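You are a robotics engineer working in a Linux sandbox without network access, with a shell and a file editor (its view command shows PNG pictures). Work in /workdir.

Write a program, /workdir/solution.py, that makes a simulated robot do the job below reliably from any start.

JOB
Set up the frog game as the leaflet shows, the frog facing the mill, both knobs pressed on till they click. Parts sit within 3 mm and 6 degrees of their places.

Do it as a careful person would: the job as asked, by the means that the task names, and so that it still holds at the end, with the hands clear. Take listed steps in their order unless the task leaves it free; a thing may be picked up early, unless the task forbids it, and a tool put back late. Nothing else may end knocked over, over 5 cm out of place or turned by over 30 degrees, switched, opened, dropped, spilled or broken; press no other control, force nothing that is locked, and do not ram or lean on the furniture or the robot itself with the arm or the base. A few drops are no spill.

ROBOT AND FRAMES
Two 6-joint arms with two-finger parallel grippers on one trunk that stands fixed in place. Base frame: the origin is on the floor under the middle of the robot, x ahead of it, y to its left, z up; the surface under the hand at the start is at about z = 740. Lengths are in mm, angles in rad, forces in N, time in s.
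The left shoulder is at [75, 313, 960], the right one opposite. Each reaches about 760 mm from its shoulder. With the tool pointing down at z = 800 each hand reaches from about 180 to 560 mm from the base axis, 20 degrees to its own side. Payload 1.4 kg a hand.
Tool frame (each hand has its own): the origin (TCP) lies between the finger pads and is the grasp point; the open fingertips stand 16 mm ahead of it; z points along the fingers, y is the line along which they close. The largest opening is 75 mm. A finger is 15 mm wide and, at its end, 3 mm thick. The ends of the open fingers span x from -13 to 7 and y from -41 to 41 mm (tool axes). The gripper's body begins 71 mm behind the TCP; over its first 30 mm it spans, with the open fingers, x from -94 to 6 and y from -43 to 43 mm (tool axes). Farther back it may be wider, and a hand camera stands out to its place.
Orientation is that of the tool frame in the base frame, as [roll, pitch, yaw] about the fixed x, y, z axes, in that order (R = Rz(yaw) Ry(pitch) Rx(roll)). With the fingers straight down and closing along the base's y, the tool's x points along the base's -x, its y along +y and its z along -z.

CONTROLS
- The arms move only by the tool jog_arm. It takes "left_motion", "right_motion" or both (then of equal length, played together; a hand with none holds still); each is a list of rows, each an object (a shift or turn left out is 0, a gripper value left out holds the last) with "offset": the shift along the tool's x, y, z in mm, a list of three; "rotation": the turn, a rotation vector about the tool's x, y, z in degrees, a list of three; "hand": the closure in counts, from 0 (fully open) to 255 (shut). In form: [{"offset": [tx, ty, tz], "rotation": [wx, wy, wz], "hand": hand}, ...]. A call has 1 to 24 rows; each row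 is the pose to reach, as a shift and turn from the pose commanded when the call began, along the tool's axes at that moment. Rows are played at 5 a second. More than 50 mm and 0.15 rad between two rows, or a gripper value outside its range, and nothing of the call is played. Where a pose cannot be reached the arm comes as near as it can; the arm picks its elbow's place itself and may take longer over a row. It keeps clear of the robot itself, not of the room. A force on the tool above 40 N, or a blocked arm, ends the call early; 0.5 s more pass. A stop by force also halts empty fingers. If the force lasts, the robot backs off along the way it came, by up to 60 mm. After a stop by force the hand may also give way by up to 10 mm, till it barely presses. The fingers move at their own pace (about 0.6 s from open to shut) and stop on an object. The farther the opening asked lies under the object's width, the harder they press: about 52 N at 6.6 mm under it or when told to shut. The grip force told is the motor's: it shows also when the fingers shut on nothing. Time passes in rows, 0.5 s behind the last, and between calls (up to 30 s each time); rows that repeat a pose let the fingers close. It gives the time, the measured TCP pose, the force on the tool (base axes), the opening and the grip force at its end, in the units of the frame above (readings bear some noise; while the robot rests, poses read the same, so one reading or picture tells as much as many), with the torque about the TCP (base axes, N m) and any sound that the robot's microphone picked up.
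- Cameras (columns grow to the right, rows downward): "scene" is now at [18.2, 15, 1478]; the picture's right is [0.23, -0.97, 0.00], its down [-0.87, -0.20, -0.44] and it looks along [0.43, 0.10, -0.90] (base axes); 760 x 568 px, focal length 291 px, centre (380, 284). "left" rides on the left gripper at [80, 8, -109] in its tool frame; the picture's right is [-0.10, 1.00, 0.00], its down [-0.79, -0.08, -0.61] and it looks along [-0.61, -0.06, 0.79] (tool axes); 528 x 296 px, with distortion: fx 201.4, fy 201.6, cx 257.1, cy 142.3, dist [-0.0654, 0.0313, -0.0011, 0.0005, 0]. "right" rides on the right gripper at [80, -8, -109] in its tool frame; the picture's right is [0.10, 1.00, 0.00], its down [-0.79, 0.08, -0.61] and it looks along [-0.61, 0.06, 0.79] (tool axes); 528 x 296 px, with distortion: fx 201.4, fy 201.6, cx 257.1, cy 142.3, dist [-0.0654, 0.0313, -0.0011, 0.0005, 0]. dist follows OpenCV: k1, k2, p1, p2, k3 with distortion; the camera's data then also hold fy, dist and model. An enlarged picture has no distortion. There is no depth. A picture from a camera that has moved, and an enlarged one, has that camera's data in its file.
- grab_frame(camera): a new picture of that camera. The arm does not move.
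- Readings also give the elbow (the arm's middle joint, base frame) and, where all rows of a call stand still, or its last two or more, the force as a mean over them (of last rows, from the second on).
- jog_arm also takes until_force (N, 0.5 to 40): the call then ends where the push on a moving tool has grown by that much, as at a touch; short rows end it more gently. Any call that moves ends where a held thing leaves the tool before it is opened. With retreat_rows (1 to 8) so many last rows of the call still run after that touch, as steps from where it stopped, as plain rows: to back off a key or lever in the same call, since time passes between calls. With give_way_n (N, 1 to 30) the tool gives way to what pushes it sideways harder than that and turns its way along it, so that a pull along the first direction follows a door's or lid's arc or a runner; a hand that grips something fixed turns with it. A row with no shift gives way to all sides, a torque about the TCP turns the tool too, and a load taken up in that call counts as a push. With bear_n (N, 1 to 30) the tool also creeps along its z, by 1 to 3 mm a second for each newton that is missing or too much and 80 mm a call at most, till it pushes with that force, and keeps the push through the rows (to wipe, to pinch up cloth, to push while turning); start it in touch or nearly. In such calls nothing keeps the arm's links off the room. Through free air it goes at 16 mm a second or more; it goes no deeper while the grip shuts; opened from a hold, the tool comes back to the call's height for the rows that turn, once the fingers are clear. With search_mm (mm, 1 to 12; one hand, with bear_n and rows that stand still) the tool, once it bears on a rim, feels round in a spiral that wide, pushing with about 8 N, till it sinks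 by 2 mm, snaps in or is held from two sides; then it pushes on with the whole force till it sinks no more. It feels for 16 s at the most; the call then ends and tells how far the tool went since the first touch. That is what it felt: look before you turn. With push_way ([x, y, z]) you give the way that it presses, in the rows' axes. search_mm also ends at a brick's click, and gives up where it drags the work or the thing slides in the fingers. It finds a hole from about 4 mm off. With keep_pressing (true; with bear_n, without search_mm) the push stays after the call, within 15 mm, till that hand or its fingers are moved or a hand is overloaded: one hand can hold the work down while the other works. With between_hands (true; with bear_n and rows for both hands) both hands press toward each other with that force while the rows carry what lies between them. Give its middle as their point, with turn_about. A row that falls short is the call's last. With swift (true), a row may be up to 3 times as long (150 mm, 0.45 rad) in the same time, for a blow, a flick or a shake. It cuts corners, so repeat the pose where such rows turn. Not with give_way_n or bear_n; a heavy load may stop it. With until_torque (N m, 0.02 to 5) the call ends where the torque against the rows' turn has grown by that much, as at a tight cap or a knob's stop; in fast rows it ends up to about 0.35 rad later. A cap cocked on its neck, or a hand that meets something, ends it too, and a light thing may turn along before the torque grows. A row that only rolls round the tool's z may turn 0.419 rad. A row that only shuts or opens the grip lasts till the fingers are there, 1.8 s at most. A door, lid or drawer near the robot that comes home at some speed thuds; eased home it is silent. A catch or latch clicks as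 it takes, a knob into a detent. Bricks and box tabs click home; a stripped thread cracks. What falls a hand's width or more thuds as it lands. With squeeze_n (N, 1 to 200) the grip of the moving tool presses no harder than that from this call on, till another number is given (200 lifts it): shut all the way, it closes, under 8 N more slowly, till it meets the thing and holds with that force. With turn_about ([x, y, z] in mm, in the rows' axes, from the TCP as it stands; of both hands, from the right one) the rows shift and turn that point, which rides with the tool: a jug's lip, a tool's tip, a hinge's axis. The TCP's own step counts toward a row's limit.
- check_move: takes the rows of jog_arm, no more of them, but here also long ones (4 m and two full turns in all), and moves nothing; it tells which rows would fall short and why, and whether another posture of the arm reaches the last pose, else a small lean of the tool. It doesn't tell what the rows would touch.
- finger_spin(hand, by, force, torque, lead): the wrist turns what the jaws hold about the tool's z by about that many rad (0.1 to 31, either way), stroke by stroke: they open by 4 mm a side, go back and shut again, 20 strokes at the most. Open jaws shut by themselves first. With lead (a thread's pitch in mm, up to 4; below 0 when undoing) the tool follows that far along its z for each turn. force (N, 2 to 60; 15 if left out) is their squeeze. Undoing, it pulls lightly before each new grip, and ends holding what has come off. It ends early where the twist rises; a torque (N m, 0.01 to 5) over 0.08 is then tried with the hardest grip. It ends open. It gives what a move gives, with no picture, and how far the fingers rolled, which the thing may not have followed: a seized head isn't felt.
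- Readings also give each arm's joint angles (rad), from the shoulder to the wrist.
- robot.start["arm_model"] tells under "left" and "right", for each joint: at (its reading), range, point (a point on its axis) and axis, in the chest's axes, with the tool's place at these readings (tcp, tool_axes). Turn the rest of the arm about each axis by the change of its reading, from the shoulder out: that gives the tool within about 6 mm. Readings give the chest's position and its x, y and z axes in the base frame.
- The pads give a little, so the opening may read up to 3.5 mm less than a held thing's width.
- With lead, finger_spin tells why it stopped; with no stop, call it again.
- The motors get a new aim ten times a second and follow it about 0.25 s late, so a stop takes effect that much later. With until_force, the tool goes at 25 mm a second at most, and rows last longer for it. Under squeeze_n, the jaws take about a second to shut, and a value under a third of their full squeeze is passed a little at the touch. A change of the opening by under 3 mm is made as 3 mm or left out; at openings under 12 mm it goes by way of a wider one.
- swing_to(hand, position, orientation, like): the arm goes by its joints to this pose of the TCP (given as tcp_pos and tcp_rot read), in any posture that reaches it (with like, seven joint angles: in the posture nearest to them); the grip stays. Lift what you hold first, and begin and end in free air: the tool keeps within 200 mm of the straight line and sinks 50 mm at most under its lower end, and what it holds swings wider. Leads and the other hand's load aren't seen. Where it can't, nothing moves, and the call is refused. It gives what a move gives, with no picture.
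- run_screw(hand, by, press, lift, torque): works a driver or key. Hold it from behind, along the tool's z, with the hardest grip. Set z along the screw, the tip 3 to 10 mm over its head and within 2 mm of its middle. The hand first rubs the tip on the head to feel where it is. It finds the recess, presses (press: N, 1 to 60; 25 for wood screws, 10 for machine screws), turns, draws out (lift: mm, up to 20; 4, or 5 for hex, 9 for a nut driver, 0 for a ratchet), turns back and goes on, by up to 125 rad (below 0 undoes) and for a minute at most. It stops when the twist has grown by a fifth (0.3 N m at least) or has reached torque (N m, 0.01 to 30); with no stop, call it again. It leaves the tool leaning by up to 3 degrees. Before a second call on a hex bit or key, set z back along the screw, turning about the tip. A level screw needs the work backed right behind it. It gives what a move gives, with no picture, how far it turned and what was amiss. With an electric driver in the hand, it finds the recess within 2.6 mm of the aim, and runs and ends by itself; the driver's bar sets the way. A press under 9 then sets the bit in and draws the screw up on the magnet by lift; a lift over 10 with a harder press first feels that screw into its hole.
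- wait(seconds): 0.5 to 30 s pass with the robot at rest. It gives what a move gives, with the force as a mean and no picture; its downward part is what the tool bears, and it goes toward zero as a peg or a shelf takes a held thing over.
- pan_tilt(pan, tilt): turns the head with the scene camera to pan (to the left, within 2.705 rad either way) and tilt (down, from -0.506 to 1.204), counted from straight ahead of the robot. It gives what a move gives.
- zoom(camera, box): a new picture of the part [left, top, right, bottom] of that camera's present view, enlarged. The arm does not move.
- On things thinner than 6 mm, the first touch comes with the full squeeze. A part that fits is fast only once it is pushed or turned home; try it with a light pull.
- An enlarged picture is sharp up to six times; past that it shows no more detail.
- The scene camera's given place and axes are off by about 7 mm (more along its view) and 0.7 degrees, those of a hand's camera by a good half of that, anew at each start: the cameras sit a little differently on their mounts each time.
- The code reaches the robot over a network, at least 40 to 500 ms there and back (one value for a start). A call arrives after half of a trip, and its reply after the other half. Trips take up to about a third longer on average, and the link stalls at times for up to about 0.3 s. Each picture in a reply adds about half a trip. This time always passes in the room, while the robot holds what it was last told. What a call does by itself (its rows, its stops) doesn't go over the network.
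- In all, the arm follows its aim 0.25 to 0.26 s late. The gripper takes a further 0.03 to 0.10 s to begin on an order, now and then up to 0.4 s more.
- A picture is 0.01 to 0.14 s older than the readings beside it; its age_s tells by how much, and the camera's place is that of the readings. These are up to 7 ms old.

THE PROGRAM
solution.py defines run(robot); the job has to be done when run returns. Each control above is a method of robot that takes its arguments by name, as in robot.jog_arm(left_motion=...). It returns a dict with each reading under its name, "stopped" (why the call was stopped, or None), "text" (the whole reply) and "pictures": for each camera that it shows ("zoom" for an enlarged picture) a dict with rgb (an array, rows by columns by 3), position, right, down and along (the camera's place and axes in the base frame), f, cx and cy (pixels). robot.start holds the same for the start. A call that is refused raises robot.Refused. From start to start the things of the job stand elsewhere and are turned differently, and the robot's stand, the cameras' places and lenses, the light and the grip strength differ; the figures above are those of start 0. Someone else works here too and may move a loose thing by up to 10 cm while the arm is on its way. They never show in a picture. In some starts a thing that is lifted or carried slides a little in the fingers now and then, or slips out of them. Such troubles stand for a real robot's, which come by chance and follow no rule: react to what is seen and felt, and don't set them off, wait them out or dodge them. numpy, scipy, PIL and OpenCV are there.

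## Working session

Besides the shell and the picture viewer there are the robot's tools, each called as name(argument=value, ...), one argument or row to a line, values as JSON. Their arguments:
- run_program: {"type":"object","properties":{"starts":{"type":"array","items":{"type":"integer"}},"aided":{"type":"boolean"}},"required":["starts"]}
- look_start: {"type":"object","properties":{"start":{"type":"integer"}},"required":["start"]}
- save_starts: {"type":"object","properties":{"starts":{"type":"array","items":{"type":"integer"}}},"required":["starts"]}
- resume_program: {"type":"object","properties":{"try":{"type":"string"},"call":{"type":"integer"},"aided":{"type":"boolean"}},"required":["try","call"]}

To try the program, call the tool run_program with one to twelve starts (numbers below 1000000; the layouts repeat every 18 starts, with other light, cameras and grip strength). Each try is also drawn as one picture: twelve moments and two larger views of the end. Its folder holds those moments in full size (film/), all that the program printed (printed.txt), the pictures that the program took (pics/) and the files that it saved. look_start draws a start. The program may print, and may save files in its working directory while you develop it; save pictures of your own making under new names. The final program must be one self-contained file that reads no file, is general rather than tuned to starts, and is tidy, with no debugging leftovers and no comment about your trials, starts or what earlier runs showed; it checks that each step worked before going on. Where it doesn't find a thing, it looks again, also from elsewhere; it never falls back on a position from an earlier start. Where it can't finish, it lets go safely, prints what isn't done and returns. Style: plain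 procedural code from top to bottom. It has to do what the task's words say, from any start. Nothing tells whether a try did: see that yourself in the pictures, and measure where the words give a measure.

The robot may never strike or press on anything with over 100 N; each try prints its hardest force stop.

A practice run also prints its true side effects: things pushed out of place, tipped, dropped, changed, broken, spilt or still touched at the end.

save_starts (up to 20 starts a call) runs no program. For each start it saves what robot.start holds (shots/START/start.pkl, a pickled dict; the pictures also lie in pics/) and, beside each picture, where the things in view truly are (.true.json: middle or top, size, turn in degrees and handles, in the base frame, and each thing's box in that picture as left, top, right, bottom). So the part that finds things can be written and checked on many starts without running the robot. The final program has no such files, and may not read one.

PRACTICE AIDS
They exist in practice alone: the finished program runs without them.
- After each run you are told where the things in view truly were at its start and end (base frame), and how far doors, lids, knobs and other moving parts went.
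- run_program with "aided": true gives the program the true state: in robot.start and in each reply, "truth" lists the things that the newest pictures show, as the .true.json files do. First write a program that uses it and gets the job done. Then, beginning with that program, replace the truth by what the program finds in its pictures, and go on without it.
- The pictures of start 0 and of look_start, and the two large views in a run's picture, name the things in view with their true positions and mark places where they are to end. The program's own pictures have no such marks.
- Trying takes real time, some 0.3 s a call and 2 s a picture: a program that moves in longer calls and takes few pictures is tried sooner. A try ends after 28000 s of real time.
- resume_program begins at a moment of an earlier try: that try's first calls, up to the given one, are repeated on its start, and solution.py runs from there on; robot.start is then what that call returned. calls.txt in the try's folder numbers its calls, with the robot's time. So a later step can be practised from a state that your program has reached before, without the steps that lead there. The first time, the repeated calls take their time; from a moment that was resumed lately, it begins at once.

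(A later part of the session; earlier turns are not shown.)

```bash
cd /workdir; sed -n 346,870p dev/final_try.py
```

```text
def view_of(picture, gains=1.0):
    axes = np.column_stack([picture["right"], picture["down"], picture["along"]])
    left, _, right = np.linalg.svd(axes)
    rgb = cv2.GaussianBlur(np.asarray(picture["rgb"], np.float32) * np.float32(gains / 255), (0, 0), 0.7)
    return {"rgb": rgb, "pose": pose(picture["position"], left @ right), "f": picture["f"],
            "centre": np.array([picture["cx"], picture["cy"]]) - 0.5, "size": np.array(rgb.shape[1::-1]), "maps": {}}


def shrunk(view, width):
    scale = width / view["size"][0]
    rgb = cv2.resize(view["rgb"], None, fx=scale, fy=scale, interpolation=cv2.INTER_AREA)
    return dict(view, rgb=rgb, f=scale * view["f"], centre=scale * (view["centre"] + 0.5) - 0.5, size=np.array(rgb.shape[1::-1]), maps={})


def project(view, points):
    local = (np.asarray(points, float) - view["pose"][:3, 3]) @ view["pose"][:3, :3]
    depth = np.maximum(local[..., 2:], 1.0)
    return view["centre"] + view["f"] * local[..., :2] / depth, local[..., 2]


def in_picture(view, points, margin=3):
    pixels, depth = project(view, points)
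    return (depth > 15) & (pixels > margin).all(axis=-1) & (pixels < view["size"] - 1 - margin).all(axis=-1)


def on_level(view, pixels, height):
    """Where the rays through these pixels meet a level plane."""
    flat = (np.asarray(pixels, float) - view["centre"]) / view["f"]
    rays = np.concatenate([flat, np.ones(flat.shape[:-1] + (1,))], axis=-1) @ view["pose"][:3, :3].T
    eye = view["pose"][:3, 3]
    return eye + rays * (height - eye[2]) / np.minimum(rays[..., 2:], -1e-3)


def sample(image, pixels):
    grid = np.asarray(pixels, np.float32).reshape(-1, pixels.shape[-2], 2)
    values = cv2.remap(image, grid, None, cv2.INTER_LINEAR, borderMode=cv2.BORDER_REPLICATE)
    return values.reshape(pixels.shape[:-1] + image.shape[2:])


def ramp(value, low, high):
    return np.clip((value - low) / (high - low), 0, 1)


def likeness(view, colour):
    """How much each pixel looks like a colour, from 0 to 1."""
    if colour not in view["maps"]:
        r, g, b = np.moveaxis(view["rgb"], 2, 0)
        top = np.maximum(np.maximum(r, g), b) + 0.04
        if colour == "red":
            value = ramp((r - np.maximum(g, b)) / top, 0.25, 0.5) * ramp(np.abs(g - b) / top, 0.24, 0.14)
        elif colour == "green":
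            value = ramp((g - np.maximum(r, b)) / top, 0.06, 0.2)
        elif colour == "blue":
            value = ramp((b - r) / top, 0.25, 0.5) * ramp((b - g) / top, 0.08, 0.2)
        elif colour == "yellow":
            value = ramp((g - b) / top, 0.33, 0.52) * ramp(g / (r + 0.02), 0.62, 0.74) * ramp((r - g) / top, -0.1, -0.02)
        elif colour == "brown":
            # Lit from above it is nearly as pale as the board and the rack, so that tint counts only away from them,
            # and in the posts' places.
            posts = [(KINDS[name]["hull"], WORLD["board"] @ place) for name in ("tall post", "short post") for place in KINDS[name]["places"]]
            away = 1 - cv2.dilate(silhouette(view, furniture()), np.ones((9, 9), np.uint8)) | silhouette(view, posts)
            value = ramp((r - b) / top + 0.08 * away, 0.25, 0.45) * ramp((r - g) / top + 0.06 * away, 0.1, 0.2) * ramp((g - b) / top, 0.03, 0.12)
        elif colour == "pale":
            value = ramp((r - b) / top, 0.03, 0.13) * ramp(r, 0.3, 0.75)
        else:
            value = ramp(top, 0.42, 0.16)
        view["maps"][colour] = value.astype(np.float32)
    return view["maps"][colour]


def silhouette(view, bodies):
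    """The pixels that the bodies cover."""
    mask = np.zeros(view["size"][::-1], np.uint8)
    for shape, frame in bodies:
        for piece in shape["pieces"]:
            pixels, depth = project(view, apply(frame, piece))
            if (depth > 15).sum() > 2:
                fill(mask, pixels[depth > 15], 1)
    return mask


def fill(image, pixels, value):
    cv2.fillConvexPoly(image, cv2.convexHull((np.clip(pixels, -5000, 5000) * 16).astype(np.int32)), value, shift=4)


def painted(view, shapes, frame, margin):
    """A small picture of the shapes at a pose, with a layer for each where it is the nearest, and the view's pixel at its corner."""
    pieces = [(*project(view, apply(frame, piece)), layer) for layer, shape in enumerate(shapes) for piece in shape["pieces"]]
    pixels = np.clip(np.vstack([piece[0] for piece in pieces]), -view["size"], 2 * view["size"])
    corner = np.floor(pixels.min(axis=0)).astype(int) - margin
    layers = np.full(np.ceil(pixels.max(axis=0) - corner + margin + 1).astype(int)[::-1], 255, np.uint8)
    for pixels, _, layer in sorted(pieces, key=lambda piece: -piece[1].mean()):
        fill(layers, pixels - corner, layer)
    return (layers[..., None] == np.arange(len(shapes))).astype(np.float32), corner


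def seen_edges(view, bodies, index, others, most=400):
    """One body's visible edge samples: points, outward normals in the picture, and whether each is on the outline."""
    shape, frame = bodies[index]
    edges, eye = shape["edges"], view["pose"][:3, 3]
    sight = unit(apply(inverse(frame), eye) - edges[:, :3])
    one, two = np.sum(edges[:, 6:9] * sight, axis=1), np.sum(edges[:, 9:] * sight, axis=1)
    sharp = np.sum(edges[:, 6:9] * edges[:, 9:], axis=1) < (-1 if shape["smooth"] else 0.75)
    outline = one * two < 0
    if shape is BOARD:
        keep, outline = one > 0.05, np.ones(len(edges), bool)
    else:
        keep = outline | (sharp & (np.minimum(one, two) > 0.08))
    points = apply(frame, edges[:, :3])
    keep = np.flatnonzero(keep & in_picture(view, points))
    keep = keep[::1 + len(keep) // (2 * most)]
    points, edges, outline = points[keep], edges[keep], outline[keep]
    pixels, depth = project(view, points)
    along = project(view, points + 0.1 * edges[:, 3:6] @ frame[:3, :3].T)[0] - pixels
    normals = unit(along[:, ::-1] * [1, -1])
    outward = edges[:, 9:] if shape is BOARD else edges[:, 6:9] + edges[:, 9:]
    normals *= np.sign(np.sum(normals * (project(view, points + 0.1 * outward @ frame[:3, :3].T)[0] - pixels), axis=1))[:, None]
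    keep = np.linalg.norm(along, axis=1) * depth / view["f"] > 0.025
    keep &= ~hidden(points, eye, others, shrink=-0.7)
    keep &= ~hidden(points, eye, bodies)
    if shape is not BOARD:
        beyond = points + (normals @ view["pose"][:3, :2].T) * 0.8
        outline &= ~hidden(beyond + unit(beyond - eye) * 300, eye, [(shape, frame)])
    keep = np.flatnonzero(keep)
    keep = keep[np.linspace(0, len(keep) - 1, min(most, len(keep))).astype(int)]
    return points[keep], normals[keep], outline[keep]


def pixel_rates(view, points, pivot):
    """How the points' pixels change with a twist about the pivot: (points, 2, 6)."""
    axes = view["pose"][:3, :3]
    local = (points - view["pose"][:3, 3]) @ axes
    shift = view["f"] / local[:, 2, None, None] * (axes.T[None, :2] - local[:, :2, None] / local[:, 2, None, None] * axes[:, 2])
    return np.concatenate([shift, np.cross((points - pivot)[:, None], shift)], axis=2)


def slope_maps(view, colour, blur):
    """Per pixel at this blur: the slope of the colour's likeness, and how edges run (twice their normal's angle)."""
    key = (colour, blur)
    if key not in view["maps"]:
        if "runs" not in view["maps"]:
            level = view["rgb"].mean(axis=2) + 0.12
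            dx, dy = (cv2.Sobel(view["rgb"], -1, *order, scale=1 / 8) / level[..., None] for order in ((1, 0), (0, 1)))
            runs = np.dstack([np.sum(dx * dx - dy * dy, axis=2), np.sum(2 * dx * dy, axis=2)])
            view["maps"]["runs"] = runs / (np.linalg.norm(runs, axis=2, keepdims=True) + 0.006)
        soft = cv2.GaussianBlur(likeness(view, colour), (0, 0), blur)
        slope = np.dstack([cv2.Sobel(soft, -1, *order, scale=-2.5 * blur / 8) for order in ((1, 0), (0, 1))])
        view["maps"][key] = np.dstack([slope, cv2.GaussianBlur(view["maps"]["runs"], (0, 0), blur) * (0.3 + 0.12 * blur)])
    return view["maps"][key]


def rough_fit(view, bodies, others, spread, pivot):
    """Annealed random search for the twist that lays the bodies' edges on the picture's edges."""
    dice = np.random.default_rng(1)
    terms = []
    for index, (shape, _) in enumerate(bodies):
        points, normals, outline = seen_edges(view, bodies, index, others, 160)
        if len(points) > 3:
            doubled = np.c_[normals[:, 0] ** 2 - normals[:, 1] ** 2, 2 * normals[:, 0] * normals[:, 1]]
            terms.append((shape["colour"], points, np.c_[normals * outline[:, None], doubled].astype(np.float32)))
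    if not terms:
        return np.zeros(6)
    rates = (pixel_rates(view, np.vstack([term[1] for term in terms]), pivot) @ spread).reshape(-1, 6)
    leverage = rates.T @ rates / len(rates)
    trials = dice.normal(size=(1500, 6)) * dice.uniform(0.2, 1.3, (1500, 1))
    for blur in [blur for blur in (12.0, 8.0, 5.0, 3.0, 2.0) if blur < np.sqrt(2 * np.trace(leverage)) / 2.2] + [1.3]:
        for step in (1.0, 0.45):
            trials = np.clip(trials, -3, 3)
            twists = trials @ spread.T
            rotations = Rotation.from_rotvec(twists[:, 3:]).as_matrix()
            score = 0
            for colour, points, directions in terms:
                moved = (points - pivot) @ rotations.transpose(0, 2, 1) + (pivot + twists[:, None, :3])
                score = score + np.einsum("tpk,pk->t", sample(slope_maps(view, colour, blur), project(view, moved)[0]), directions)
            best = trials[np.argsort(0.004 * np.sum(trials ** 2, axis=1) - 2 * score / len(rates))[:25]]
            # New trials scatter widely in the directions that hardly move the pixels.
            scatter = np.linalg.cholesky(np.linalg.inv(leverage / (0.5 * step * blur) ** 2 + 4 * np.eye(6)))
            trials = np.vstack([best, np.repeat(best, 16, axis=0) + dice.normal(size=(400, 6)) @ scatter.T])
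    return spread @ best[0]


def edge_offsets(view, shape, pixels, normals, outline, reach):
    """Along each normal, the three strongest edges: their offsets in pixels and their strengths."""
    steps = np.arange(-reach - 1, reach + 1.01, 0.5)
    line = pixels[:, None] + steps[:, None] * normals[:, None]
    along = (normals[:, ::-1] * [1, -1])[:, None]
    colours = sum(sample(view["rgb"], line + k * along) for k in (-1.5, 0, 1.5)) / 3
    change = colours[:, 2:] - colours[:, :-2]
    size = np.linalg.norm(change, axis=2)
    contrast = size / (colours[:, 1:-1].mean(axis=2) + 0.12)
    strength = contrast ** 2 / (contrast ** 2 + 0.06 ** 2)
    like = likeness(view, shape["colour"])
    fall = sample(like, line - 2 * normals[:, None]) - sample(like, line + 2 * normals[:, None])
    strength *= np.where(outline[:, None], np.clip(0.45 + 1.2 * fall[:, 1:-1], 0.05, 1), 0.7)
    before, here, after = size[:, :-2], size[:, 1:-1], size[:, 2:]
    strength = strength[:, 1:-1] * ((here > before) & (here >= after))
    offsets = steps[2:-2] + 0.25 * np.clip((before - after) / np.minimum(before + after - 2 * here, -1e-9), -1, 1)
    order = np.argsort(-strength, axis=1)[:, :3]
    return np.take_along_axis(offsets, order, 1), np.take_along_axis(strength, order, 1)


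def fit(view, bodies, others, spread, pivot):
    """Moves the bodies together till their edges, where the others do not hide them, lie on those of the view.

    spread (6 x 6) turns unit noise into the twists about the pivot that are to be expected.
    Returns the twist, its covariance, the share of edge samples that found their edge, and how many were in sight.
    """
    twist = rough_fit(view, bodies, others, spread, pivot)
    prior = np.linalg.inv(spread @ spread.T)
    for reach, widths in ((5, (2.5, 1.8, 1.3)), (3, (1.2, 0.9, 0.7)), (3, (0.7, 0.6, 0.6))):
        moved = [(shape, motion(twist, pivot) @ frame) for shape, frame in bodies]
        rates, offsets, strengths, weights = [], [], [], []
        for index, (shape, _) in enumerate(moved):
            points, normals, outline = seen_edges(view, moved, index, others)
            if len(points):
                found = edge_offsets(view, shape, project(view, points)[0], normals, outline, reach)
                rates.append(np.einsum("pk,pkj->pj", normals, pixel_rates(view, points, pivot + twist[:3])))
                offsets.append(found[0])
                strengths.append(found[1])
                weights.append(np.full(len(points), min(1.0, 60 / len(points))))
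        if sum(map(len, rates)) < 12:
            return np.zeros(6), spread @ spread.T, 0.0, 0
        rates, offsets, strengths, weights = map(np.concatenate, (rates, offsets, strengths, weights))
        change = np.zeros(6)
        for width in np.repeat(widths, 2):
            misses = offsets - (rates @ change)[:, None]
            belief = strengths * np.exp(-0.5 * (misses / width) ** 2)
            belief /= belief.sum(axis=1, keepdims=True) + 0.12
            weight = weights / min(width, 1.0) ** 2
            knowledge = prior + rates.T @ (rates * (weight * belief.sum(axis=1))[:, None])
            change = np.linalg.solve(knowledge, rates.T @ (weight * np.sum(belief * offsets, axis=1)) - prior @ twist)
        twist = np.r_[twist[:3] + change[:3], turn_vector(turn(change[3:]) @ turn(twist[3:]))]
    misses = offsets - (rates @ change)[:, None]
    share = np.mean(np.max(np.minimum(2.5 * strengths, 1) * np.exp(-0.5 * (misses / 0.9) ** 2), axis=1))
    return twist, np.linalg.inv(knowledge), share, len(rates)


def spread_of(shift, degrees, frame=None):
    """Expected shifts and turns along a frame's axes (those of the base if there is none)."""
    axes = np.eye(3) if frame is None else frame[:3, :3]
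    return np.kron(np.eye(2), axes) * np.r_[np.ones(3) * shift, np.ones(3) * np.radians(degrees)]

# ---------------------------------------------------------------- the arms' geometry

SIDES = {"left": 1.0, "right": -1.0}
OTHER = {"left": "right", "right": "left"}
UPPER_ARM, FOREARM, FOREARM_BEND = 264.0, np.hypot(245, 60), np.arctan2(60, 245)
WRIST_LINK, TOOL_LENGTH, TOOL_OFFSET = 74.0, 166.3, 44.0
JOINT_LOW = np.array([-2.58, -1.535, 0.035, -1.535, -1.535, -2.059])
JOINT_HIGH = np.array([2.58, 2.059, 3.054, 1.535, 1.535, 2.059])
LEVEL_TOOL = np.array([[0, 0, 1.0], [0, 1, 0], [-1, 0, 0]])
# An arm's errors: 6 joint offsets, the flex of 4 joints under gravity, and twists of its foot and of its camera's mount.
ERROR_MEAN = np.r_[np.zeros(6), -0.001, -0.003, -0.004, -0.018, 0, 0, 0, 0, -0.016, 0, np.zeros(6)]
ERROR_SIZE = np.r_[0.008, 0.012, 0.016, 0.035, 0.02, 0.016, 0.0015, 0.002, 0.0025, 0.009,
                   12, 7, 4, 0.005, 0.006, 0.012, 2.5, 2.5, 2.5, 0.007, 0.007, 0.007]


def shoulder(hand):
    return np.array([60.0, 300.0 * SIDES[hand], 960.0])


def joints_for(hand, tool, offsets=0.0, least_bend=0.0):
    """Joint angles for one tool pose or many, and the slack to the nearest limit of reach or joint (about mm)."""
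    x, y, z = np.moveaxis(tool[..., :3, 3] - TOOL_LENGTH * tool[..., :3, 2] - TOOL_OFFSET * tool[..., :3, 0] - shoulder(hand), -1, 0)
    pan = np.arctan2(y, x)
    ahead = np.cos(pan) * tool[..., 0, 2] + np.sin(pan) * tool[..., 1, 2]
    across = np.cos(pan)[..., None] * tool[..., 1, :3] - np.sin(pan)[..., None] * tool[..., 0, :3]
    pitch = np.arctan2(-tool[..., 2, 2], ahead)
    out, up = np.hypot(x, y) - 20 - WRIST_LINK * np.cos(pitch), z + WRIST_LINK * np.sin(pitch)
    span = np.hypot(out, up)
    bend = np.arccos(np.clip((span ** 2 - UPPER_ARM ** 2 - FOREARM ** 2) / (2 * UPPER_ARM * FOREARM), -1, np.cos(least_bend)))
    lift = np.arctan2(out, up) - np.arctan2(FOREARM * np.sin(bend), UPPER_ARM + FOREARM * np.cos(bend))
    elbow = bend + FOREARM_BEND
    joints = np.stack([pan, lift, elbow, pitch + np.pi / 2 - lift - elbow, np.arcsin(np.clip(across[..., 2], -1, 1)),
                       np.arctan2(across[..., 0], across[..., 1])], axis=-1) - offsets
    return joints, np.minimum(UPPER_ARM + FOREARM - span, 150 * np.minimum(joints - JOINT_LOW, JOINT_HIGH - joints).min(axis=-1))


def arm_chain(hand, joints):
    """The places of the shoulder, elbow, and both wrist joints, and the tool's pose."""
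    pan, lift, elbow, pitch, yaw, roll = joints
    slopes = np.array([np.pi / 2, lift, lift + elbow - FOREARM_BEND, lift + elbow + pitch])
    links = np.c_[np.sin(slopes) * np.cos(pan), np.sin(slopes) * np.sin(pan), np.cos(slopes)]
    points = shoulder(hand) + np.cumsum(links * np.array([[20], [UPPER_ARM], [FOREARM], [WRIST_LINK]]), axis=0)
    axes = rot_z(pan) @ rot_y(slopes[3] - np.pi / 2) @ rot_z(yaw) @ rot_x(roll) @ LEVEL_TOOL
    return points, pose(points[3] + TOOL_LENGTH * axes[:, 2] + TOOL_OFFSET * axes[:, 0], axes)


def joint_rates(hand, joints):
    """The tool's twist for each joint's turn (6 x 6)."""
    points, tool = arm_chain(hand, joints)
    across = rot_z(joints[0])[:, 1]
    axes = np.array([Z, across, across, across, np.cross(unit(points[3] - points[2]), across), tool[:3, 2]])
    on_axes = np.vstack([shoulder(hand), points, points[3]])
    return np.vstack([np.cross(axes, tool[:3, 3] - on_axes).T, axes.T])


def gravity_torques(hand, joints):
    """The torque (N m) that holds the arm's weight at the four joints from the shoulder to the wrist."""
    points, tool = arm_chain(hand, joints)
    middles = np.vstack([(points[:3] + points[1:]) / 2, points[3] + 45 * tool[:3, 2]])
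    weights = 0.00981 * np.array([1.4, 1.0, 0.45, 1.1])
    across = np.array([-np.sin(joints[0]), np.cos(joints[0]), 0])
    axes = np.array([across, across, across, np.cross(unit(points[3] - points[2]), across)])
    levers = np.array([weights[k:] @ (middles[k:] - points[k]) for k in range(4)])
    return axes[:, 0] * levers[:, 1] - axes[:, 1] * levers[:, 0]


def joint_errors(errors, torques):
    return errors[:6] + np.r_[0, errors[6:10] * torques, 0]


def erring_tool(hand, joints, errors, torques):
    """Where the tool truly is at these joint readings, given the arm's errors."""
    return motion(errors[10:16], shoulder(hand)) @ arm_chain(hand, joints + joint_errors(errors, torques))[1]


def twist_between(start, end):
    """The twist about the start's origin that takes one pose to the other."""
    return np.r_[end[:3, 3] - start[:3, 3], turn_vector(end[:3, :3] @ start[:3, :3].T)]


def upright_tool(position, yaw, lean):
    """The tool with its closing line level, heading along yaw, its fingers leaning forward from straight down."""
    return pose(position, rot_z(yaw) @ rot_y(-lean) @ np.diag([-1.0, 1.0, -1.0]))


def finger_shape(side, spacing):
    """A finger in the tool's axes with the jaws shut; each cut is (z, back x, inner y, outer y)."""
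    cuts = [(16, -3.5, 0, 2.6), (-10, -27, 0.9, 7.4), (-36, -50, 1.8, 16.5), (-55, -90, 2.5, 23.5), (-70, -92, 3, 24)]
    slices = [box((back, 7), (side * inner, side * outer), [z]) for z, back, inner, outer in cuts]
    return solid([np.vstack(pair) for pair in zip(slices, slices[1:])], spacing)


def outer_points(shape):
    return np.vstack([shape["corners"], shape["edges"][:, :3], shape["skin"][:, :3]])


FINGERS = {side: finger_shape(side, 1.5) for side in (1, -1)}
FINGER_POINTS = {side: outer_points(finger_shape(side, 5)) for side in (1, -1)}
HAND_BODY = solid([box((-96, 8), (-45, 45), (-94, -68)), lathe([(32, -94), (32, -200)], sides=8) + (-TOOL_OFFSET, 0, 0),
                   box((-94, -70), (-16, 16), (-114, -94))], 9)
HAND_CAMERAS = {hand: solid([box((-20, 80), (4 * side, 12 * side), (-130, -120)),
                             apply(pose((88, 8 * side, -121), rot_y(-0.66)), box((-12, 12), (-13, 13), (-12, 12)))], 5)
                for hand, side in SIDES.items()}
BODY_POINTS = {hand: np.vstack([outer_points(HAND_BODY), outer_points(HAND_CAMERAS[hand])]) for hand in SIDES}
LINKS = [solid([lathe([(radius, -30), (radius, length + 30)], sides=8)], 20)
         for radius, length in ((55, UPPER_ARM), (62, FOREARM), (42, WRIST_LINK))]
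ROBOT_PLATE = (solid([box((-200, 171), (-430, 430), (TABLE, 910))], 50), np.eye(4))
LENS = np.array([80.0, 0.0, -109.0])
PAD = np.array([-2.0, 0.0, 4.0])
WIDEST = 75.0


def fingers_at(tool, opening):
    return [(shape, tool @ pose((0, side * opening / 2, 0))) for side, shape in FINGERS.items()]


def hand_points(hand, opening):
    return np.vstack([BODY_POINTS[hand]] + [points + side * opening / 2 * Y for side, points in FINGER_POINTS.items()])


def links_at(hand, joints):
    points = arm_chain(hand, joints)[0]
    across = rot_z(joints[0])[:, 1]
    return [(link, pose(a, np.column_stack([np.cross(across, unit(b - a)), across, unit(b - a)])))
            for link, a, b in zip(LINKS, points, points[1:])]


def spine(hand, joints):
    """Points along the middle of the arm, from its shoulder to the back of its hand."""
    points, tool = arm_chain(hand, joints)
    corners = np.vstack([points, apply(tool, (-TOOL_OFFSET, 0, -80))])
    return np.linspace(corners[:-1], corners[1:], 8).reshape(-1, 3)


def elbow_room(own, other):
    """How much farther than needed one arm's spine stays from the other's and from the head's mast."""
    return min(np.linalg.norm(own[:, None] - other, axis=2).min() - 140, np.linalg.norm(own[:, :2], axis=1).min() - 110)

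# ---------------------------------------------------------------- moving the arms

STIFFNESS = np.array([280.0, 290.0, 180.0, 11.5, 9.5, 11.0])  # of the joints, N m / rad
PLAY = 0.0025  # the first joint's link trails its motor by this much, either way
WORLD = {"heard": ""}
ARMS = {hand: {"errors": ERROR_MEAN, "doubt": np.diag(ERROR_SIZE ** 2), "sightings": [], "sag": np.zeros(6), "pan": 0.0, "lead": 0.0,
               "part": None, "leaving": None, "watching": False} for hand in SIDES}


class Setback(Exception):
    """A step did not work; the text says why."""


def note_joints(hand, read):
    """Notes the joints' angles at a pose as the motors tell it, allowing for the first joint's play."""
    arm = ARMS[hand]
    arm["read"], arm["joints"] = read, joints_for(hand, read)[0]
    arm["pan"] = arm["joints"][0] = np.clip(arm["pan"], arm["joints"][0] - PLAY, arm["joints"][0] + PLAY)


def take_readings(reply):
    for hand, arm in ARMS.items():
        if hand + "_tcp_pos" in reply:
            note_joints(hand, pose(reply[hand + "_tcp_pos"], Rotation.from_euler("xyz", reply[hand + "_tcp_rot"]).as_matrix()))
            arm["opening"], arm["force"] = reply[hand + "_grip_width"], np.array(reply[hand + "_wrist_force"])
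            if arm["part"]:
                arm["part"]["pose"] = tool_at(hand) @ arm["hold"]
    return reply


def tool_at(hand, joints=None):
    """The tool's true pose at these joint readings, or at the present ones."""
    joints = ARMS[hand]["joints"] if joints is None else joints
    return erring_tool(hand, joints, ARMS[hand]["errors"], gravity_torques(hand, joints))


def reach(hand, tool):
    """Joint readings that put the tool roughly at this true pose, and their slack. The elbow stays a little bent: a straight arm shakes."""
    return joints_for(hand, ARMS[hand]["from foot"] @ tool, ARMS[hand]["errors"][:6], 0.27)


def joints_at(hand, tool):
    """Joint readings that put the tool at this true pose."""
    rough = joints = reach(hand, tool)[0]
    for _ in range(2):
        joints = rough - np.r_[0, ARMS[hand]["errors"][6:10] * gravity_torques(hand, joints), 0]
    return joints


def pushing(hand, tool, force=(0, 0, 0), point=None):
    """The joint aims with which the tool rests at a true pose while it pushes with a force at a point (or the TCP)."""
    joints, force = joints_at(hand, tool), np.asarray(force, float)
    wrench = np.r_[force, np.cross(np.zeros(3) if point is None else point - tool[:3, 3], force)]
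    return joints + ARMS[hand]["sag"] + joint_rates(hand, joints).T @ wrench / 1000 / STIFFNESS


def hold_still(hand):
    """Names the arm's aim outright, since rows only count from the last aim."""
    arm = ARMS[hand]
    arm.update({"aim": arm["joints"], "motor aim": arm["read"], "lead": joints_for(hand, arm["read"])[0][0] - arm["pan"]})
    try:
        take_readings(WORLD["robot"].swing_to(hand=hand, position=arm["read"][:3, 3].tolist(),
                                              orientation=Rotation.from_matrix(arm["read"][:3, :3]).as_euler("xyz").tolist()))
    except WORLD["robot"].Refused:
        pass


def paced(hand, way, step):
    """Joint aims along a way from the arm's present aim, so close that the tool moves a step at most between two."""
    corners = np.array([ARMS[hand]["aim"]] + list(way))
    fine = np.vstack([corners[:1]] + [np.linspace(a, b, 2 + int(np.abs(b - a).max() / 0.05))[1:] for a, b in zip(corners, corners[1:])])
    tools = [arm_chain(hand, joints)[1] for joints in fine]
    twists = np.array([twist_between(a, b) for a, b in zip(tools, tools[1:])])
    lengths = np.max([np.linalg.norm(twists[:, :3], axis=1) / step, np.linalg.norm(twists[:, 3:], axis=1) / min(0.125, step / 220),
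                      np.abs(np.diff(fine, axis=0)).max(axis=1) / 0.15], axis=0)
    marks = np.r_[0, np.cumsum(lengths + 1e-6)]
    stops = np.linspace(0, marks[-1], int(np.ceil(marks[-1])) + 1)[1:]
    return list(np.column_stack([np.interp(stops, marks, column) for column in fine.T]))


def rows_for(hand, aims, opening):
    """The rows of one call for these joint aims; the first joint's motor leads by the play."""
    arm, rows = ARMS[hand], []
    from_start = inverse(arm["motor aim"])
    for aim in aims:
        arm["lead"] = np.clip(arm["lead"] + 6 * (aim[0] - arm["aim"][0]), -PLAY, PLAY)
        arm["aim"], arm["motor aim"] = aim, arm_chain(hand, aim + arm["lead"] * np.eye(6)[0])[1]
        arm["pan"] = np.clip(arm["pan"], aim[0] - 3 * PLAY, aim[0] + 3 * PLAY)
        step = from_start @ arm["motor aim"]
        rows.append({"offset": step[:3, 3].tolist(), "rotation": np.degrees(turn_vector(step)).tolist()})
        if opening is not None:
            rows[-1]["hand"] = int(np.clip((WIDEST - opening) / 0.294, 0, 255))
    return rows


def play(aims, opening=None):
    """Plays lists of joint aims, one for each hand named, as rows; a stop is a setback."""
    count = max(len(rows) for rows in aims.values())
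    for first in range(0, count, 24):
        motions = {hand + "_motion": rows_for(hand, (rows + rows[-1:] * count)[first:min(count, first + 24)], opening)
                   for hand, rows in aims.items()}
        try:
            reply = take_readings(WORLD["robot"].jog_arm(**motions))
        except WORLD["robot"].Refused as refusal:
            reply = {"stopped": refusal, "text": ""}
        WORLD["heard"] += str(reply.get("heard") or "")
        for hand in aims:
            if reply["stopped"] or hand + " hand out of reach" in reply["text"]:
                hold_still(hand)
        if reply["stopped"]:
            raise Setback("the arm stopped: %s" % reply["stopped"])
        if "out of reach" in reply["text"] and first + 24 < count:
            raise Setback("the arm fell short")


def straight(hand, tools, start=None):
    """The joint aims that take the tool in straight lines through these true poses."""
    way = []
    for a, b in zip([tool_at(hand) if start is None else start] + tools, tools):
        twist = twist_between(a, b)
        count = 1 + int(max(np.linalg.norm(twist[:3]) / 12, np.linalg.norm(twist[3:]) / 0.1))
        way += [pushing(hand, motion(twist * k / count, a[:3, 3]) @ a) for k in range(1, count + 1)]
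    return way


def move(hand, tools, step=14.0, opening=None):
    play({hand: paced(hand, straight(hand, tools), step)}, opening)


def settle(hand, tool, within=1.2, points=((0, 0, 0), (0, 0, -60)), tries=4):
    """Makes up for the arm's sag till these points of the tool rest that near to where a true pose has them."""
    arm, wanted = ARMS[hand], joints_at(hand, tool)
    for k in range(tries + 1):
        miss = np.linalg.norm(apply(tool_at(hand), points) - apply(tool, points), axis=1).max()
        if miss < within or k == tries:
            return
        aim = arm["aim"] + (0.9 if miss > 3 else 0.6) * (wanted - arm["joints"])
        arm["sag"] = np.clip(aim - wanted, -0.08, 0.08)
        play({hand: paced(hand, [wanted + arm["sag"]], 8)})


def set_fingers(hand, opening):
    play({hand: [ARMS[hand]["aim"]] * 2}, opening)
```

```bash
cd /workdir; sed -n 871,1345p dev/final_try.py | head -c 29900
```

```text
# ---------------------------------------------------------------- seeing

AREA = box((180, 830), (-670, 670), (TABLE, TABLE + 60))
SHARPEST_ZOOM = 6.0
MANNERS = ("upright", "lying", "leaning")
PARTS = []


def bodies_of(part, frame=None):
    return [(shape, part["pose"] if frame is None else frame) for shape in part["kind"]["shapes"]]


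def corners_of(part):
    return apply(part["pose"], part["kind"]["hull"]["corners"])


def known_parts(but=None):
    return [part for part in PARTS if part is not but and part["pose"] is not None]


def furniture():
    return [(shape, WORLD[name]) for name, shape in (("board", BOARD), ("rack", RACK)) if name in WORLD]


def arm_bodies(hand, joints, opening):
    tool = tool_at(hand, joints)
    return fingers_at(tool, opening) + [(HAND_BODY, tool), (HAND_CAMERAS[hand], tool)] + links_at(hand, joints + ARMS[hand]["errors"][:6])


def is_landmark(part):
    return part["place"] is not None and part["name"] in ("mill", "tall post", "short post")


def landmarks():
    """The board and those parts on it whose edges help to tell where a camera is."""
    return [(BOARD, WORLD["board"])] + [body for part in PARTS if is_landmark(part) for body in bodies_of(part)]


def in_the_way(view, but=None):
    """All known bodies that may hide a part from this view; without a part, those that may hide the landmarks."""
    bodies = [body for part in known_parts(but) if but is not None or not is_landmark(part) for body in bodies_of(part)]
    bodies += furniture()[1 if but is None else 0:] + [ROBOT_PLATE]
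    bodies += [body for hand, arm in ARMS.items() for body in arm_bodies(hand, arm["joints"], arm["opening"])]
    return [body for body in bodies if body[0] is not HAND_CAMERAS.get(view["camera"])]


def enlarged(camera, whole, points, margin):
    """An enlarged view of the points and a margin (mm) around them, or of all that the camera sees; whole is its plain view."""
    size = whole["size"]
    middle, half = size / 2, size / 2
    if points is not None:
        pixels, depths = project(whole, points)
        middle = (pixels.max(axis=0) + pixels.min(axis=0)) / 2
        needed = np.ptp(pixels, axis=0) / 2 + margin * whole["f"] / max(depths.mean(), 50)
        half = size * np.clip((needed / size).max(), 0.5 / SHARPEST_ZOOM, 0.5)
        middle = np.clip(middle, half, size - half)
    reply = WORLD["robot"].zoom(camera=camera, box=[int(round(edge)) for edge in np.r_[middle - half, middle + half]])
    return dict(view_of(reply["pictures"]["zoom"], WORLD["gains"][camera]), camera=camera)


def scene_view(points, margin=20):
    view = enlarged("scene", WORLD["overview"], AREA if points is None else points, margin)
    view["pose"] = WORLD["scene error"] @ view["pose"]
    return view


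def camera_at(hand, joints, errors, torques):
    """The tool's pose as its camera would have it, if that sat on its mount as told."""
    return erring_tool(hand, joints, errors, torques) @ motion(errors[16:], LENS)


def hand_camera(hand):
    arm = ARMS[hand]
    return camera_at(hand, arm["joints"], arm["errors"], gravity_torques(hand, arm["joints"])) @ arm["mount"]["pose"]


def hand_view(hand, points=None, margin=18):
    arm = ARMS[hand]
    view = enlarged(hand, dict(arm["mount"], pose=hand_camera(hand)), points, margin)
    note_joints(hand, view["pose"] @ inverse(arm["mount"]["pose"]))
    view["pose"] = hand_camera(hand)
    return view


def watchers_views(points, margin=18):
    return [hand_view(hand, points, margin) for hand, arm in ARMS.items() if arm["watching"]]


def grey_gains(view):
    """The gains that make the table look grey in this view."""
    spots = box(np.linspace(200, 720, 27), np.linspace(-640, 640, 65), [TABLE])
    colours = sample(view["rgb"], project(view, spots[in_picture(view, spots)])[0])
    if len(colours) < 50:
        return np.ones(3)
    grey = np.median(colours, axis=0)
    return grey.mean() / grey


def set_errors(hand, errors):
    ARMS[hand].update({"errors": errors, "from foot": inverse(motion(errors[10:16], shoulder(hand)))})


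def sight_board(hand):
    """Learns the arm's errors from its camera's view of the board; returns whether the board was made out."""
    arm, view = ARMS[hand], dict(ARMS[hand]["mount"], pose=hand_camera(hand), camera=hand)
    points = np.vstack([seen_edges(view, landmarks(), index, in_the_way(view), 30)[0] for index in range(len(landmarks()))])
    if len(points) < 10 or unit((view["pose"] - WORLD["board"])[:3, 3])[2] < 0.2:
        return False
    view = hand_view(hand, points if len(arm["sightings"]) > 3 else None, 40)
    joints, errors = arm["joints"], arm["errors"]
    torques = gravity_torques(hand, joints)
    expected = camera_at(hand, joints, errors, torques)
    rates = np.column_stack([twist_between(expected, camera_at(hand, joints, errors + step, torques)) * 100
                             for step in np.diag(ERROR_SIZE / 100)])
    unexplained = spread_of(0.5, 0.12) ** 2
    doubt = rates @ (arm["doubt"] / np.outer(ERROR_SIZE, ERROR_SIZE)) @ rates.T + unexplained
    spread = np.linalg.cholesky(doubt) * (1.3 if len(arm["sightings"]) < 2 else 2.5)
    twist, scatter, share, _ = fit(view, landmarks(), in_the_way(view), spread, expected[:3, 3])
    shift = motion(twist, expected[:3, 3])
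    if share < 0.5:
        return False
    arm["sightings"].append((joints, torques, inverse(shift) @ expected, scatter, rates))
    # The newest sighting counts most, so that the errors are right where the arm now is.
    weights = [np.linalg.inv(seen[3] + unexplained * (0.1 if seen is arm["sightings"][-1] else 1)) for seen in arm["sightings"]]
    knowledge = np.eye(len(errors)) + sum(seen[4].T @ weight @ seen[4] for seen, weight in zip(arm["sightings"], weights))
    for _ in range(3):
        pull = sum(seen[4].T @ weight @ twist_between(camera_at(hand, seen[0], errors, seen[1]), seen[2])
                   for seen, weight in zip(arm["sightings"], weights))
        errors = errors + ERROR_SIZE * np.linalg.solve(knowledge, pull - (errors - ERROR_MEAN) / ERROR_SIZE)
    arm["doubt"] = np.linalg.inv(knowledge) * np.outer(ERROR_SIZE, ERROR_SIZE)
    set_errors(hand, errors)
    return True


def evidence(view, colour):
    """Per pixel, how much it speaks for a yet unknown thing of this colour."""
    value = likeness(view, colour) - 0.4
    bodies = in_the_way(view, {})
    value = np.where(silhouette(view, bodies) > 0, np.maximum(value, -0.04), value)
    alike = silhouette(view, [body for body in bodies if body[0]["colour"] == colour or (colour == "brown" and body[0] is RACK)])
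    if colour == "brown":
        top = {"pieces": [BOARD["corners"][BOARD["corners"][:, 2] == 0]]}
        alike |= silhouette(view, [(BOARD, WORLD["board"])]) - silhouette(view, [(top, WORLD["board"])]) == 1
        alike |= silhouette(view, [(BOARD["holes"], WORLD["board"])])
    if "leaflet" in WORLD:
        alike |= silhouette(view, [({"pieces": [WORLD["leaflet"]["corners"] * (1, 1, 0)]}, pose(TABLE * Z))])
    return np.where(cv2.dilate(alike, np.ones((3, 3), np.uint8)) > 0, -0.04, value).astype(np.float32)


def level_under(point):
    if "board" in WORLD and (np.abs(apply(inverse(WORLD["board"]), point)[:2]) < BOARD_HALF).all():
        return WORLD["board"][2, 3]
    return TABLE


def guesses(view, values, shapes, poses, most=7):
    """Where the shapes, in one of these poses on a level, best cover the evidence for their colours: (score, pose), the best first."""
    pixels = np.dstack(np.meshgrid(*map(np.arange, view["size"])))
    spots, ground = on_level(view, pixels, AREA[:, 2].mean()), on_level(view, pixels, TABLE)
    near = ((spots > AREA.min(axis=0) - 20) & (spots < AREA.max(axis=0) + 20)).all(axis=2) & (np.abs(ground[..., 1]) < 700)
    values = np.where(near[..., None], np.dstack(values), np.minimum(np.dstack(values), 0))
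    _, _, blobs, middles = cv2.connectedComponentsWithStats(cv2.dilate((values[..., 0] > 0.1).astype(np.uint8), np.ones((3, 3), np.uint8)))
    # Of two like things in line, the nearer is wholly seen, so evidence just before a guess counts against it.
    values, middle, found = np.dstack([values, -np.maximum(values[..., 0], 0)]), shapes[0]["middle"], []
    for index in [k for k in np.argsort(-blobs[:, 4]) if k and blobs[k, 4] > 40][:most]:
        for stance in poses:
            height = apply(stance, middle)[2]
            spot = on_level(view, middles[index], level_under(on_level(view, middles[index], TABLE + height)) + height)
            frame = shifted(stance, spot - apply(stance, middle))
            step = np.round(project(view, spot + 10 * unit((view["pose"][:3, 3] - spot) * (1, 1, 0)))[0] - middles[index]).astype(int)
            layers, corner = painted(view, shapes, frame, np.abs(step).max() + 1)
            layers = np.dstack([layers, np.roll(layers[..., 0], step[::-1], (0, 1)) * (1 - layers.sum(axis=2))])
            size = np.array(layers.shape[1::-1])
            window = np.maximum(blobs[index, 2:4], size) + size // 2 + 4
            start = blobs[index, :2] + (blobs[index, 2:4] - window) // 2
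            columns, rows = (np.clip(np.arange(a, a + n), 0, last - 1) for a, n, last in zip(start, window, view["size"]))
            _, score, _, best = cv2.minMaxLoc(cv2.matchTemplate(values[rows][:, columns], layers, cv2.TM_CCORR))
            frame = shifted(frame, on_level(view, middles[index] + start + best - corner, spot[2]) - spot)
            if (np.abs(apply(frame, middle)) < AREA.max(axis=0) - (20, 10, -100)).all():
                found.append((score, frame))
    return sorted(found, key=lambda guess: -guess[0])


def guesses_for(view, parts, manner, most=7, dismissed=False):
    """Guesses at where in the view one of these parts may be in this manner: (score, pose, part), the best first."""
    found = []
    for part in parts:
        shapes = [shape for shape in part["kind"]["shapes"] if np.median(shape["half"]) > 5]
        values = [np.where(dismissed, np.float32(-0.04), evidence(view, shape["colour"])) for shape in shapes]
        found += [guess + (part,) for guess in guesses(view, values, shapes, stances(part["name"], manner), most) if guess[0] > 8]
    return sorted(found, key=lambda guess: -guess[0])


def cover(view, part, frame):
    """The share of the part's visible skin that shows its colour, and the share that is visible."""
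    shape, eye = part["kind"]["shapes"][0], view["pose"][:3, 3]
    points, normals = apply(frame, shape["skin"][:, :3]), shape["skin"][:, 3:] @ frame[:3, :3].T
    points = points[(np.sum(normals * unit(eye - points), axis=1) > 0.35) & ~hidden(points, eye, bodies_of(part, frame))]
    seen = points[in_picture(view, points) & ~hidden(points, eye, in_the_way(view, part), shrink=-1.5)]
    if len(seen) < 5:
        return 0.0, 0.0
    like = cv2.dilate(likeness(view, shape["colour"]), np.ones((3, 3), np.uint8))
    return float(np.mean(sample(like, project(view, seen)[0]) > 0.3)), len(seen) / len(points)


def fit_in_turn(part, frame, views, spread, pivot):
    """Lets each view in turn add what it shows of the part's pose; a view says little about distance and tilt."""
    doubt, shares, counts = spread @ spread.T, [], []
    vague = 0.005 + 0.5 / part["kind"]["hull"]["radius"]
    for view in views:
        ray, aside = pivot - view["pose"][:3, 3], 0.5 * (len(views) > 1)
        error = spread_of((aside, aside, vague * np.linalg.norm(ray)), (50 * vague, 50 * vague, 0.4 * aside), rotation_onto(Z, ray))
        both = doubt + error @ error.T
        twist, scatter, share, count = fit(view, bodies_of(part, frame), in_the_way(view, part), np.linalg.cholesky(both), pivot)
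        coloured, visible = cover(view, part, motion(twist, pivot) @ frame)
        shares.append(share * (min(1.0, coloured / 0.6) if visible else 0.7))
        counts.append(min(count, 150) + 1e-6)
        gain = doubt @ np.linalg.inv(both) * (shares[-1] > 0.3)
        twist, doubt = gain @ twist, doubt - gain @ (both - scatter) @ gain.T
        frame, pivot = motion(twist, pivot) @ frame, pivot + twist[:3]
    return frame, np.average(shares, weights=counts)


def fit_part(part, frame, views, spreads, pivot=None):
    """The part's pose in the views and how well it fits there, from 0 to 1; it may be off this frame by ever wider spreads."""
    pivot = apply(frame, part["kind"]["hull"]["middle"]) if pivot is None else pivot
    best = (frame, -1.0)
    for wider, spread in enumerate(spreads):
        for order in (1, -1)[:len(views)]:
            if best[1] < 0.85 - 0.08 * wider:
                seen, share = fit_in_turn(part, frame, views[::order], spread, pivot)
                best = max(best, (seen, share - 0.04 * wider), key=lambda result: result[1])
    return best


def missing_parts():
    return [part for part in PARTS if part["pose"] is None]


def loose_parts(name):
    return [part for part in known_parts() if part["name"] == name and part["place"] is None]


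def open_places():
    return [(name, place) for name, kind in KINDS.items() for place in kind["places"] if not any(part["place"] is place for part in PARTS)]


def find_parts(view):
    """Looks in a wide view for the parts whose places are unknown, upright ones first, and checks each find in an enlarged view."""
    for manner, manners in (("upright", MANNERS[:1]), ("lying", MANNERS)):
        for colour in ("green", "red", "blue", "yellow", "brown"):
            dismissed = np.zeros(view["size"][::-1], bool)
            for _ in range(10):
                lost = list({part["name"]: part for part in missing_parts() if part["kind"]["colour"] == colour}.values())
                found = guesses_for(view, lost, manner, 7, dismissed)
                if not found:
                    break
                _, frame, part = found[0]
                corners = apply(frame, part["kind"]["hull"]["corners"])
                close = scene_view(corners, 30) if view["camera"] == "scene" else hand_view(view["camera"], corners, 30)
                if note_best(recognise([close], lost, fits_of([close], found, manner), manners), [close]):
                    dismissed[:] = False
                else:
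                    dismissed |= silhouette(view, bodies_of(part, frame)) > 0
            if "rack" not in WORLD and colour == "green":
                place_rack()


def sunk(part, frame):
    """How deep a part in this pose would stick in other things or in the table."""
    bodies = [body for other in known_parts(part) for body in bodies_of(other)] + furniture()
    return -clearance(apply(frame, part["kind"]["points"]), bodies, 0)


def propped(part, frame, eye):
    """A pose shifted along the line of sight to where the part, coming from the eye, would end if it sank into nothing."""
    ray = unit(apply(frame, part["kind"]["hull"]["middle"]) - eye)
    lowest = (TABLE - apply(frame, part["kind"]["points"])[:, 2].min()) / min(ray[2], -0.1)
    frames = (shifted(frame, shift * ray) for shift in np.arange(lowest, lowest - 130, -3))
    return next((nearer for nearer in frames if sunk(part, nearer) < 2.5), frame)


def fits_of(views, found, manner):
    """Fits the best few unlike guesses near the first view's middle to the views; each result is (merit, share, pose, part)."""
    eye, sight = views[0]["pose"][:3, 3], unit(on_level(views[0], views[0]["size"] / 2, TABLE) - views[0]["pose"][:3, 3])
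    most, liking = {"upright": (3, 0.1), "lying": (6, 0.06), "leaning": (10, 0)}[manner]
    rise, tilt = (0.5, 0.4) if manner == "upright" else (0.7, 3)
    tried, fits = [], []
    for score, frame, part in found:
        kind = part["kind"]
        near = np.linalg.norm(np.cross(apply(frame, kind["hull"]["middle"]) - eye, sight)) < 35 + kind["hull"]["radius"] / 2
        new = all(other is not part or np.linalg.norm(turn_vector(inverse(before) @ frame @ twin)) > 0.35
                  for other, before in tried for twin in kind["twins"])
        if near and new and score > 0.45 * found[0][0] and sum(other is part for other, _ in tried) < most:
            tried.append((part, frame))
            spreads = [spread_of((shift, shift, rise), (tilt, tilt, 9)) for shift in (3.5, 9)]
            if manner == "leaning" or (manner == "lying" and sunk(part, frame) > 6):
                frame, spreads = propped(part, frame, eye), [spread_of((4, 4, 10), 9, pose(rotation=rotation_onto(Z, sight)))]
            frame, share = fit_part(part, frame, views, spreads)
            share -= np.clip((sunk(part, frame) - 5) / 50, 0, 0.15) * (manner != "upright")
            share += 0.14 * (part["name"] == "wheel")  # its thin plates show few of their edges
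            # A short post also fits a tall one whose foot is hidden, but not the other way round.
            fits.append((share + liking + 0.06 * (part["name"] == "tall post"), share, frame, part))
    return fits


def recognise(views, parts, fits, manners=MANNERS):
    """Adds fits of these parts to what is in the middle of the first view, in ever less likely manners, till one fits well."""
    for manner in manners:
        if all(share < 0.82 for _, share, _, _ in fits):
            fits = fits + fits_of(views, guesses_for(shrunk(views[0], 170), parts, manner, 2), manner)
    return fits


def note_best(fits, views):
    """Notes the pose that fits and explains the first view best, if it is good enough; returns whether it is."""
    if not fits:
        return False
    colour = fits[0][3]["kind"]["colour"]
    values = np.maximum([evidence(views[0], colour), likeness(views[0], colour) - 0.4], 0)
    new, whole = np.array([np.sum(values * silhouette(views[0], bodies_of(part, frame)), axis=(1, 2)) for _, _, frame, part in fits]).T
    merits = [fit[0] for fit in fits] + 0.4 * new / (new.max() + 1)
    _, share, frame, part = fits[merits.argmax()]
    share *= (new > 0.25 * whole)[merits.argmax()]
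    if share > 0.55:
        if part["name"] == "back panel" and apply(inverse(frame), views[0]["pose"][:3, 3])[0] > 0:
            frame = frame @ HALF_TURN
        part.update(pose=frame, unsure=len(views) < 2 and (frame[2, 2] < 0.999 or share < 0.74 or views[0]["camera"] != "scene"))
    return share > 0.55


def place_rack():
    panels = [part["pose"] for part in known_parts() if "panel" in part["name"]]
    if len(panels) == 3:
        middle = np.mean([frame[:3, 3] for frame in panels], axis=0)
        WORLD["rack"] = pose((middle[0], middle[1], TABLE), rot_z(heading(panels[-1])))


def find_board(view):
    """Fits the board, free in all directions, to enlarged views; returns its pose as the scene camera has it, or None."""
    turned = [pose(BOARD_HEIGHT * Z, rot_z(angle)) for angle in np.radians(np.arange(-30, 31, 6))]
    for _, frame in guesses(view, [likeness(view, "pale") - 0.4], [BOARD], turned)[:25:4]:
        close = scene_view(apply(frame, BOARD["corners"]), 30)
        for spread in (spread_of((8, 8, 7), (0.7, 0.7, 3)), spread_of((2, 2, 6), 0.6)):
            twist, _, share, _ = fit(close, [(BOARD, frame)], in_the_way(close), spread, frame[:3, 3])
            frame = motion(twist, frame[:3, 3]) @ frame
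        if share > 0.6:
            return frame
    return None


def find_leaflet():
    """Notes the room that the leaflet may take up: all above the large white patch behind the board."""
    view = WORLD["overview"]
    spots = box(WORLD["board"][0, 3] + np.arange(155, 355, 4), np.arange(-520, 520, 4), [TABLE]).reshape(50, -1, 3)
    level = sample(view["rgb"], project(view, spots)[0]).min(axis=2)
    white = (level > 1.17 * np.median(level)).astype(np.uint8)
    _, labels, blobs, _ = cv2.connectedComponentsWithStats(cv2.morphologyEx(white, cv2.MORPH_CLOSE, np.ones((3, 3), np.uint8)))
    if len(blobs) > 1 and blobs[1:, 4].max() > 500:
        outline = spots[labels == 1 + blobs[1:, 4].argmax()][:, :2]
        WORLD["leaflet"] = solid([prism(outline[ConvexHull(outline).vertices], 2, (TABLE, TABLE + 330))], 60)


def move_board(frame):
    for part in PARTS:
        if part["place"] is not None:
            part["pose"] = frame @ inverse(WORLD["board"]) @ part["pose"]
    WORLD["board"] = frame


def follow_board(spread=1.5):
    """Notes where the board now lies. Where its own edges do not tell, a watching hand makes way and the large parts on it help."""
    frame, bodies = WORLD["board"], [(BOARD, WORLD["board"])]
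    for shift in np.multiply(spread, (1, 3.5, 12, 42)):
        view = scene_view(apply(frame, BOARD["corners"]), 20 + 2 * shift)
        others = [body for body in in_the_way(view, {}) if all(body[0] is not shape for shape, _ in bodies)]
        twist, _, share, _ = fit(view, bodies, others, spread_of((shift, shift, 0.02), (0.005, 0.005, shift / 3)), frame[:3, 3])
        if share > 0.6:
            move_board(pose(frame[:3, 3] + twist[:3] * (1, 1, 0), rot_z(heading(frame) + twist[5])))
            return
        bodies[1:] = [bodies_of(part)[0] for part in PARTS if part["place"] is not None and part["name"] in ("mill", "back panel")]
        for hand in SIDES:
            if ARMS[hand]["watching"]:
                park(hand)
    raise Setback("the board was lost from sight")


def look_over():
    """Brings all poses up to date; a part that is not where it was is looked for anew."""
    follow_board()
    view = scene_view(None)
    for part in known_parts():
        coloured, visible = cover(view, part, part["pose"])
        placed = part["place"] is not None
        if visible > 0.3 and (coloured < (0.2 if placed else 0.7) or placed and part["unsure"]):
            if not look_closer(part):
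                part.update(pose=None, place=None)
            part["unsure"] |= placed and part["place"] is None
    for part in missing_parts():
        for name, place in open_places():
            if name == part["name"] and part["pose"] is None and cover(view, part, WORLD["board"] @ place)[0] > 0.5:
                part.update(pose=WORLD["board"] @ place, unsure=True)
                look_closer(part)
                part.update(pose=None if part["unsure"] else part["pose"], unsure=part["place"] is None)
    find_parts(view)


def sits_at(part, frame, place):
    misses = [twist_between(WORLD["board"] @ place @ twin, frame) for twin in part["kind"]["twins"]]
    return any(np.linalg.norm(miss[:3] * (1, 1, 0.7)) < 3 and (np.linalg.norm(miss[3:]) < 0.09 or part["name"] == "wheel") for miss in misses)


def mistaken(part, views, share):
    """Whether a loose post fits the views clearly better as one of the other length; if so, it is noted as that."""
    was, name = {key: part[key] for key in ("name", "kind")}, {"tall post": "short post", "short post": "tall post"}.get(part["name"])
    rivals = [other for other in PARTS if other["name"] == name and other["place"] is None]
    if not rivals or share > 0.87:
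        return False
    part.update(name=name, kind=KINDS[name])
    lengthwise = 1 if part["pose"][2, 2] > 0.7 else 25
    frame, other_share = fit_part(part, part["pose"], views, [spread_of((3, 3, lengthwise), (1, 1, 4), part["pose"])])
    if other_share < max(share + 0.06, 0.6):
        part.update(was)
        return False
    part.update(pose=frame, place=None, chosen=False, unsure=True, tried=[])
    for rival in rivals:
        rival["pose"] = None
    rivals[0].update(was, chosen=False, tried=[])
    return True


def right_end_up(frame, views):
    """A lying short post's pose, turned so that its top is the end where the grooves' mouths are wider."""
    face = max(KINDS["short post"]["twins"], key=lambda twin: (frame @ twin)[2, 0])
    points = apply(frame @ face, box([12], (4.2, -4.2, 8, -8), (0.7, 5, SHORT - 5, SHORT - 0.7)))
    wider = 0.0
    for view in views:
        shade = np.log(sample(view["rgb"], project(view, points)[0]).sum(axis=1) + 0.05).reshape(2, 2, 4).mean(axis=1)
        wider += (shade[1] - shade[0]) @ (-1, 1, -1, 1)
    return frame if wider > 0 else frame @ pose(SHORT * Z, rot_x(np.pi))


def shows_bore(view, knob):
    """Whether a knob that is taken to stand upright shows the dark mouth of its bore on top."""
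    rings = (lathe([(radius, KNOB_HEIGHT) for radius in (1.5, 3, 4.5)]), lathe([(8, KNOB_HEIGHT - 1.5)]))
    inner, outer = (apply(knob["pose"], ring) for ring in rings)
    if knob["pose"][2, 2] < 0.95 or hidden(inner, view["pose"][:3, 3], in_the_way(view, knob), shrink=-2).any():
        return False
    inner, outer = (sample(view["rgb"], project(view, ring)[0])[:, 0] for ring in (inner, outer))
    return np.percentile(inner, 15) < 0.6 * np.median(outer)


def look_closer(part):
    """Measures a resting part's pose in enlarged views, and notes whether it sits in a place; returns whether it is still there."""
    views = watchers_views(corners_of(part)) + [scene_view(corners_of(part), 25)]
    sizes = ((2.5, 0.4, 0.4), (8, 0.4, 0.4)) if len(views) == 1 else ((2, 1.5, 1.5), (5, 6, 7))
    spin = 20 if part["name"] == "wheel" and part["place"] is not None else 0
    frame, share = fit_part(part, part["pose"], views, [spread_of((shift, shift, rise), (tilt, tilt + spin, max(3, tilt)))
                                                        for shift, rise, tilt in sizes])
    if mistaken(part, views, share):
        raise Setback("a post was taken for one of the other length")
    if share < 0.45:
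        return part["clicked"] or cover(views[-1], part, part["pose"])[1] < 0.4
    if part["name"] == "short post" and abs(frame[2, 2]) < 0.5 and len(views) > 1:
        frame = right_end_up(frame, views)
    free = [place for place in part["kind"]["places"] if not any(other["place"] is place for other in PARTS if other is not part)]
    place = next((place for place in free if sits_at(part, frame, place)), None)
    if part["name"] == "knob":
        place = part["place"]
    part.update(pose=frame if place is None else WORLD["board"] @ place, place=place, unsure=False)
    return True

# ---------------------------------------------------------------- planning

DICE = np.random.default_rng(0)
```

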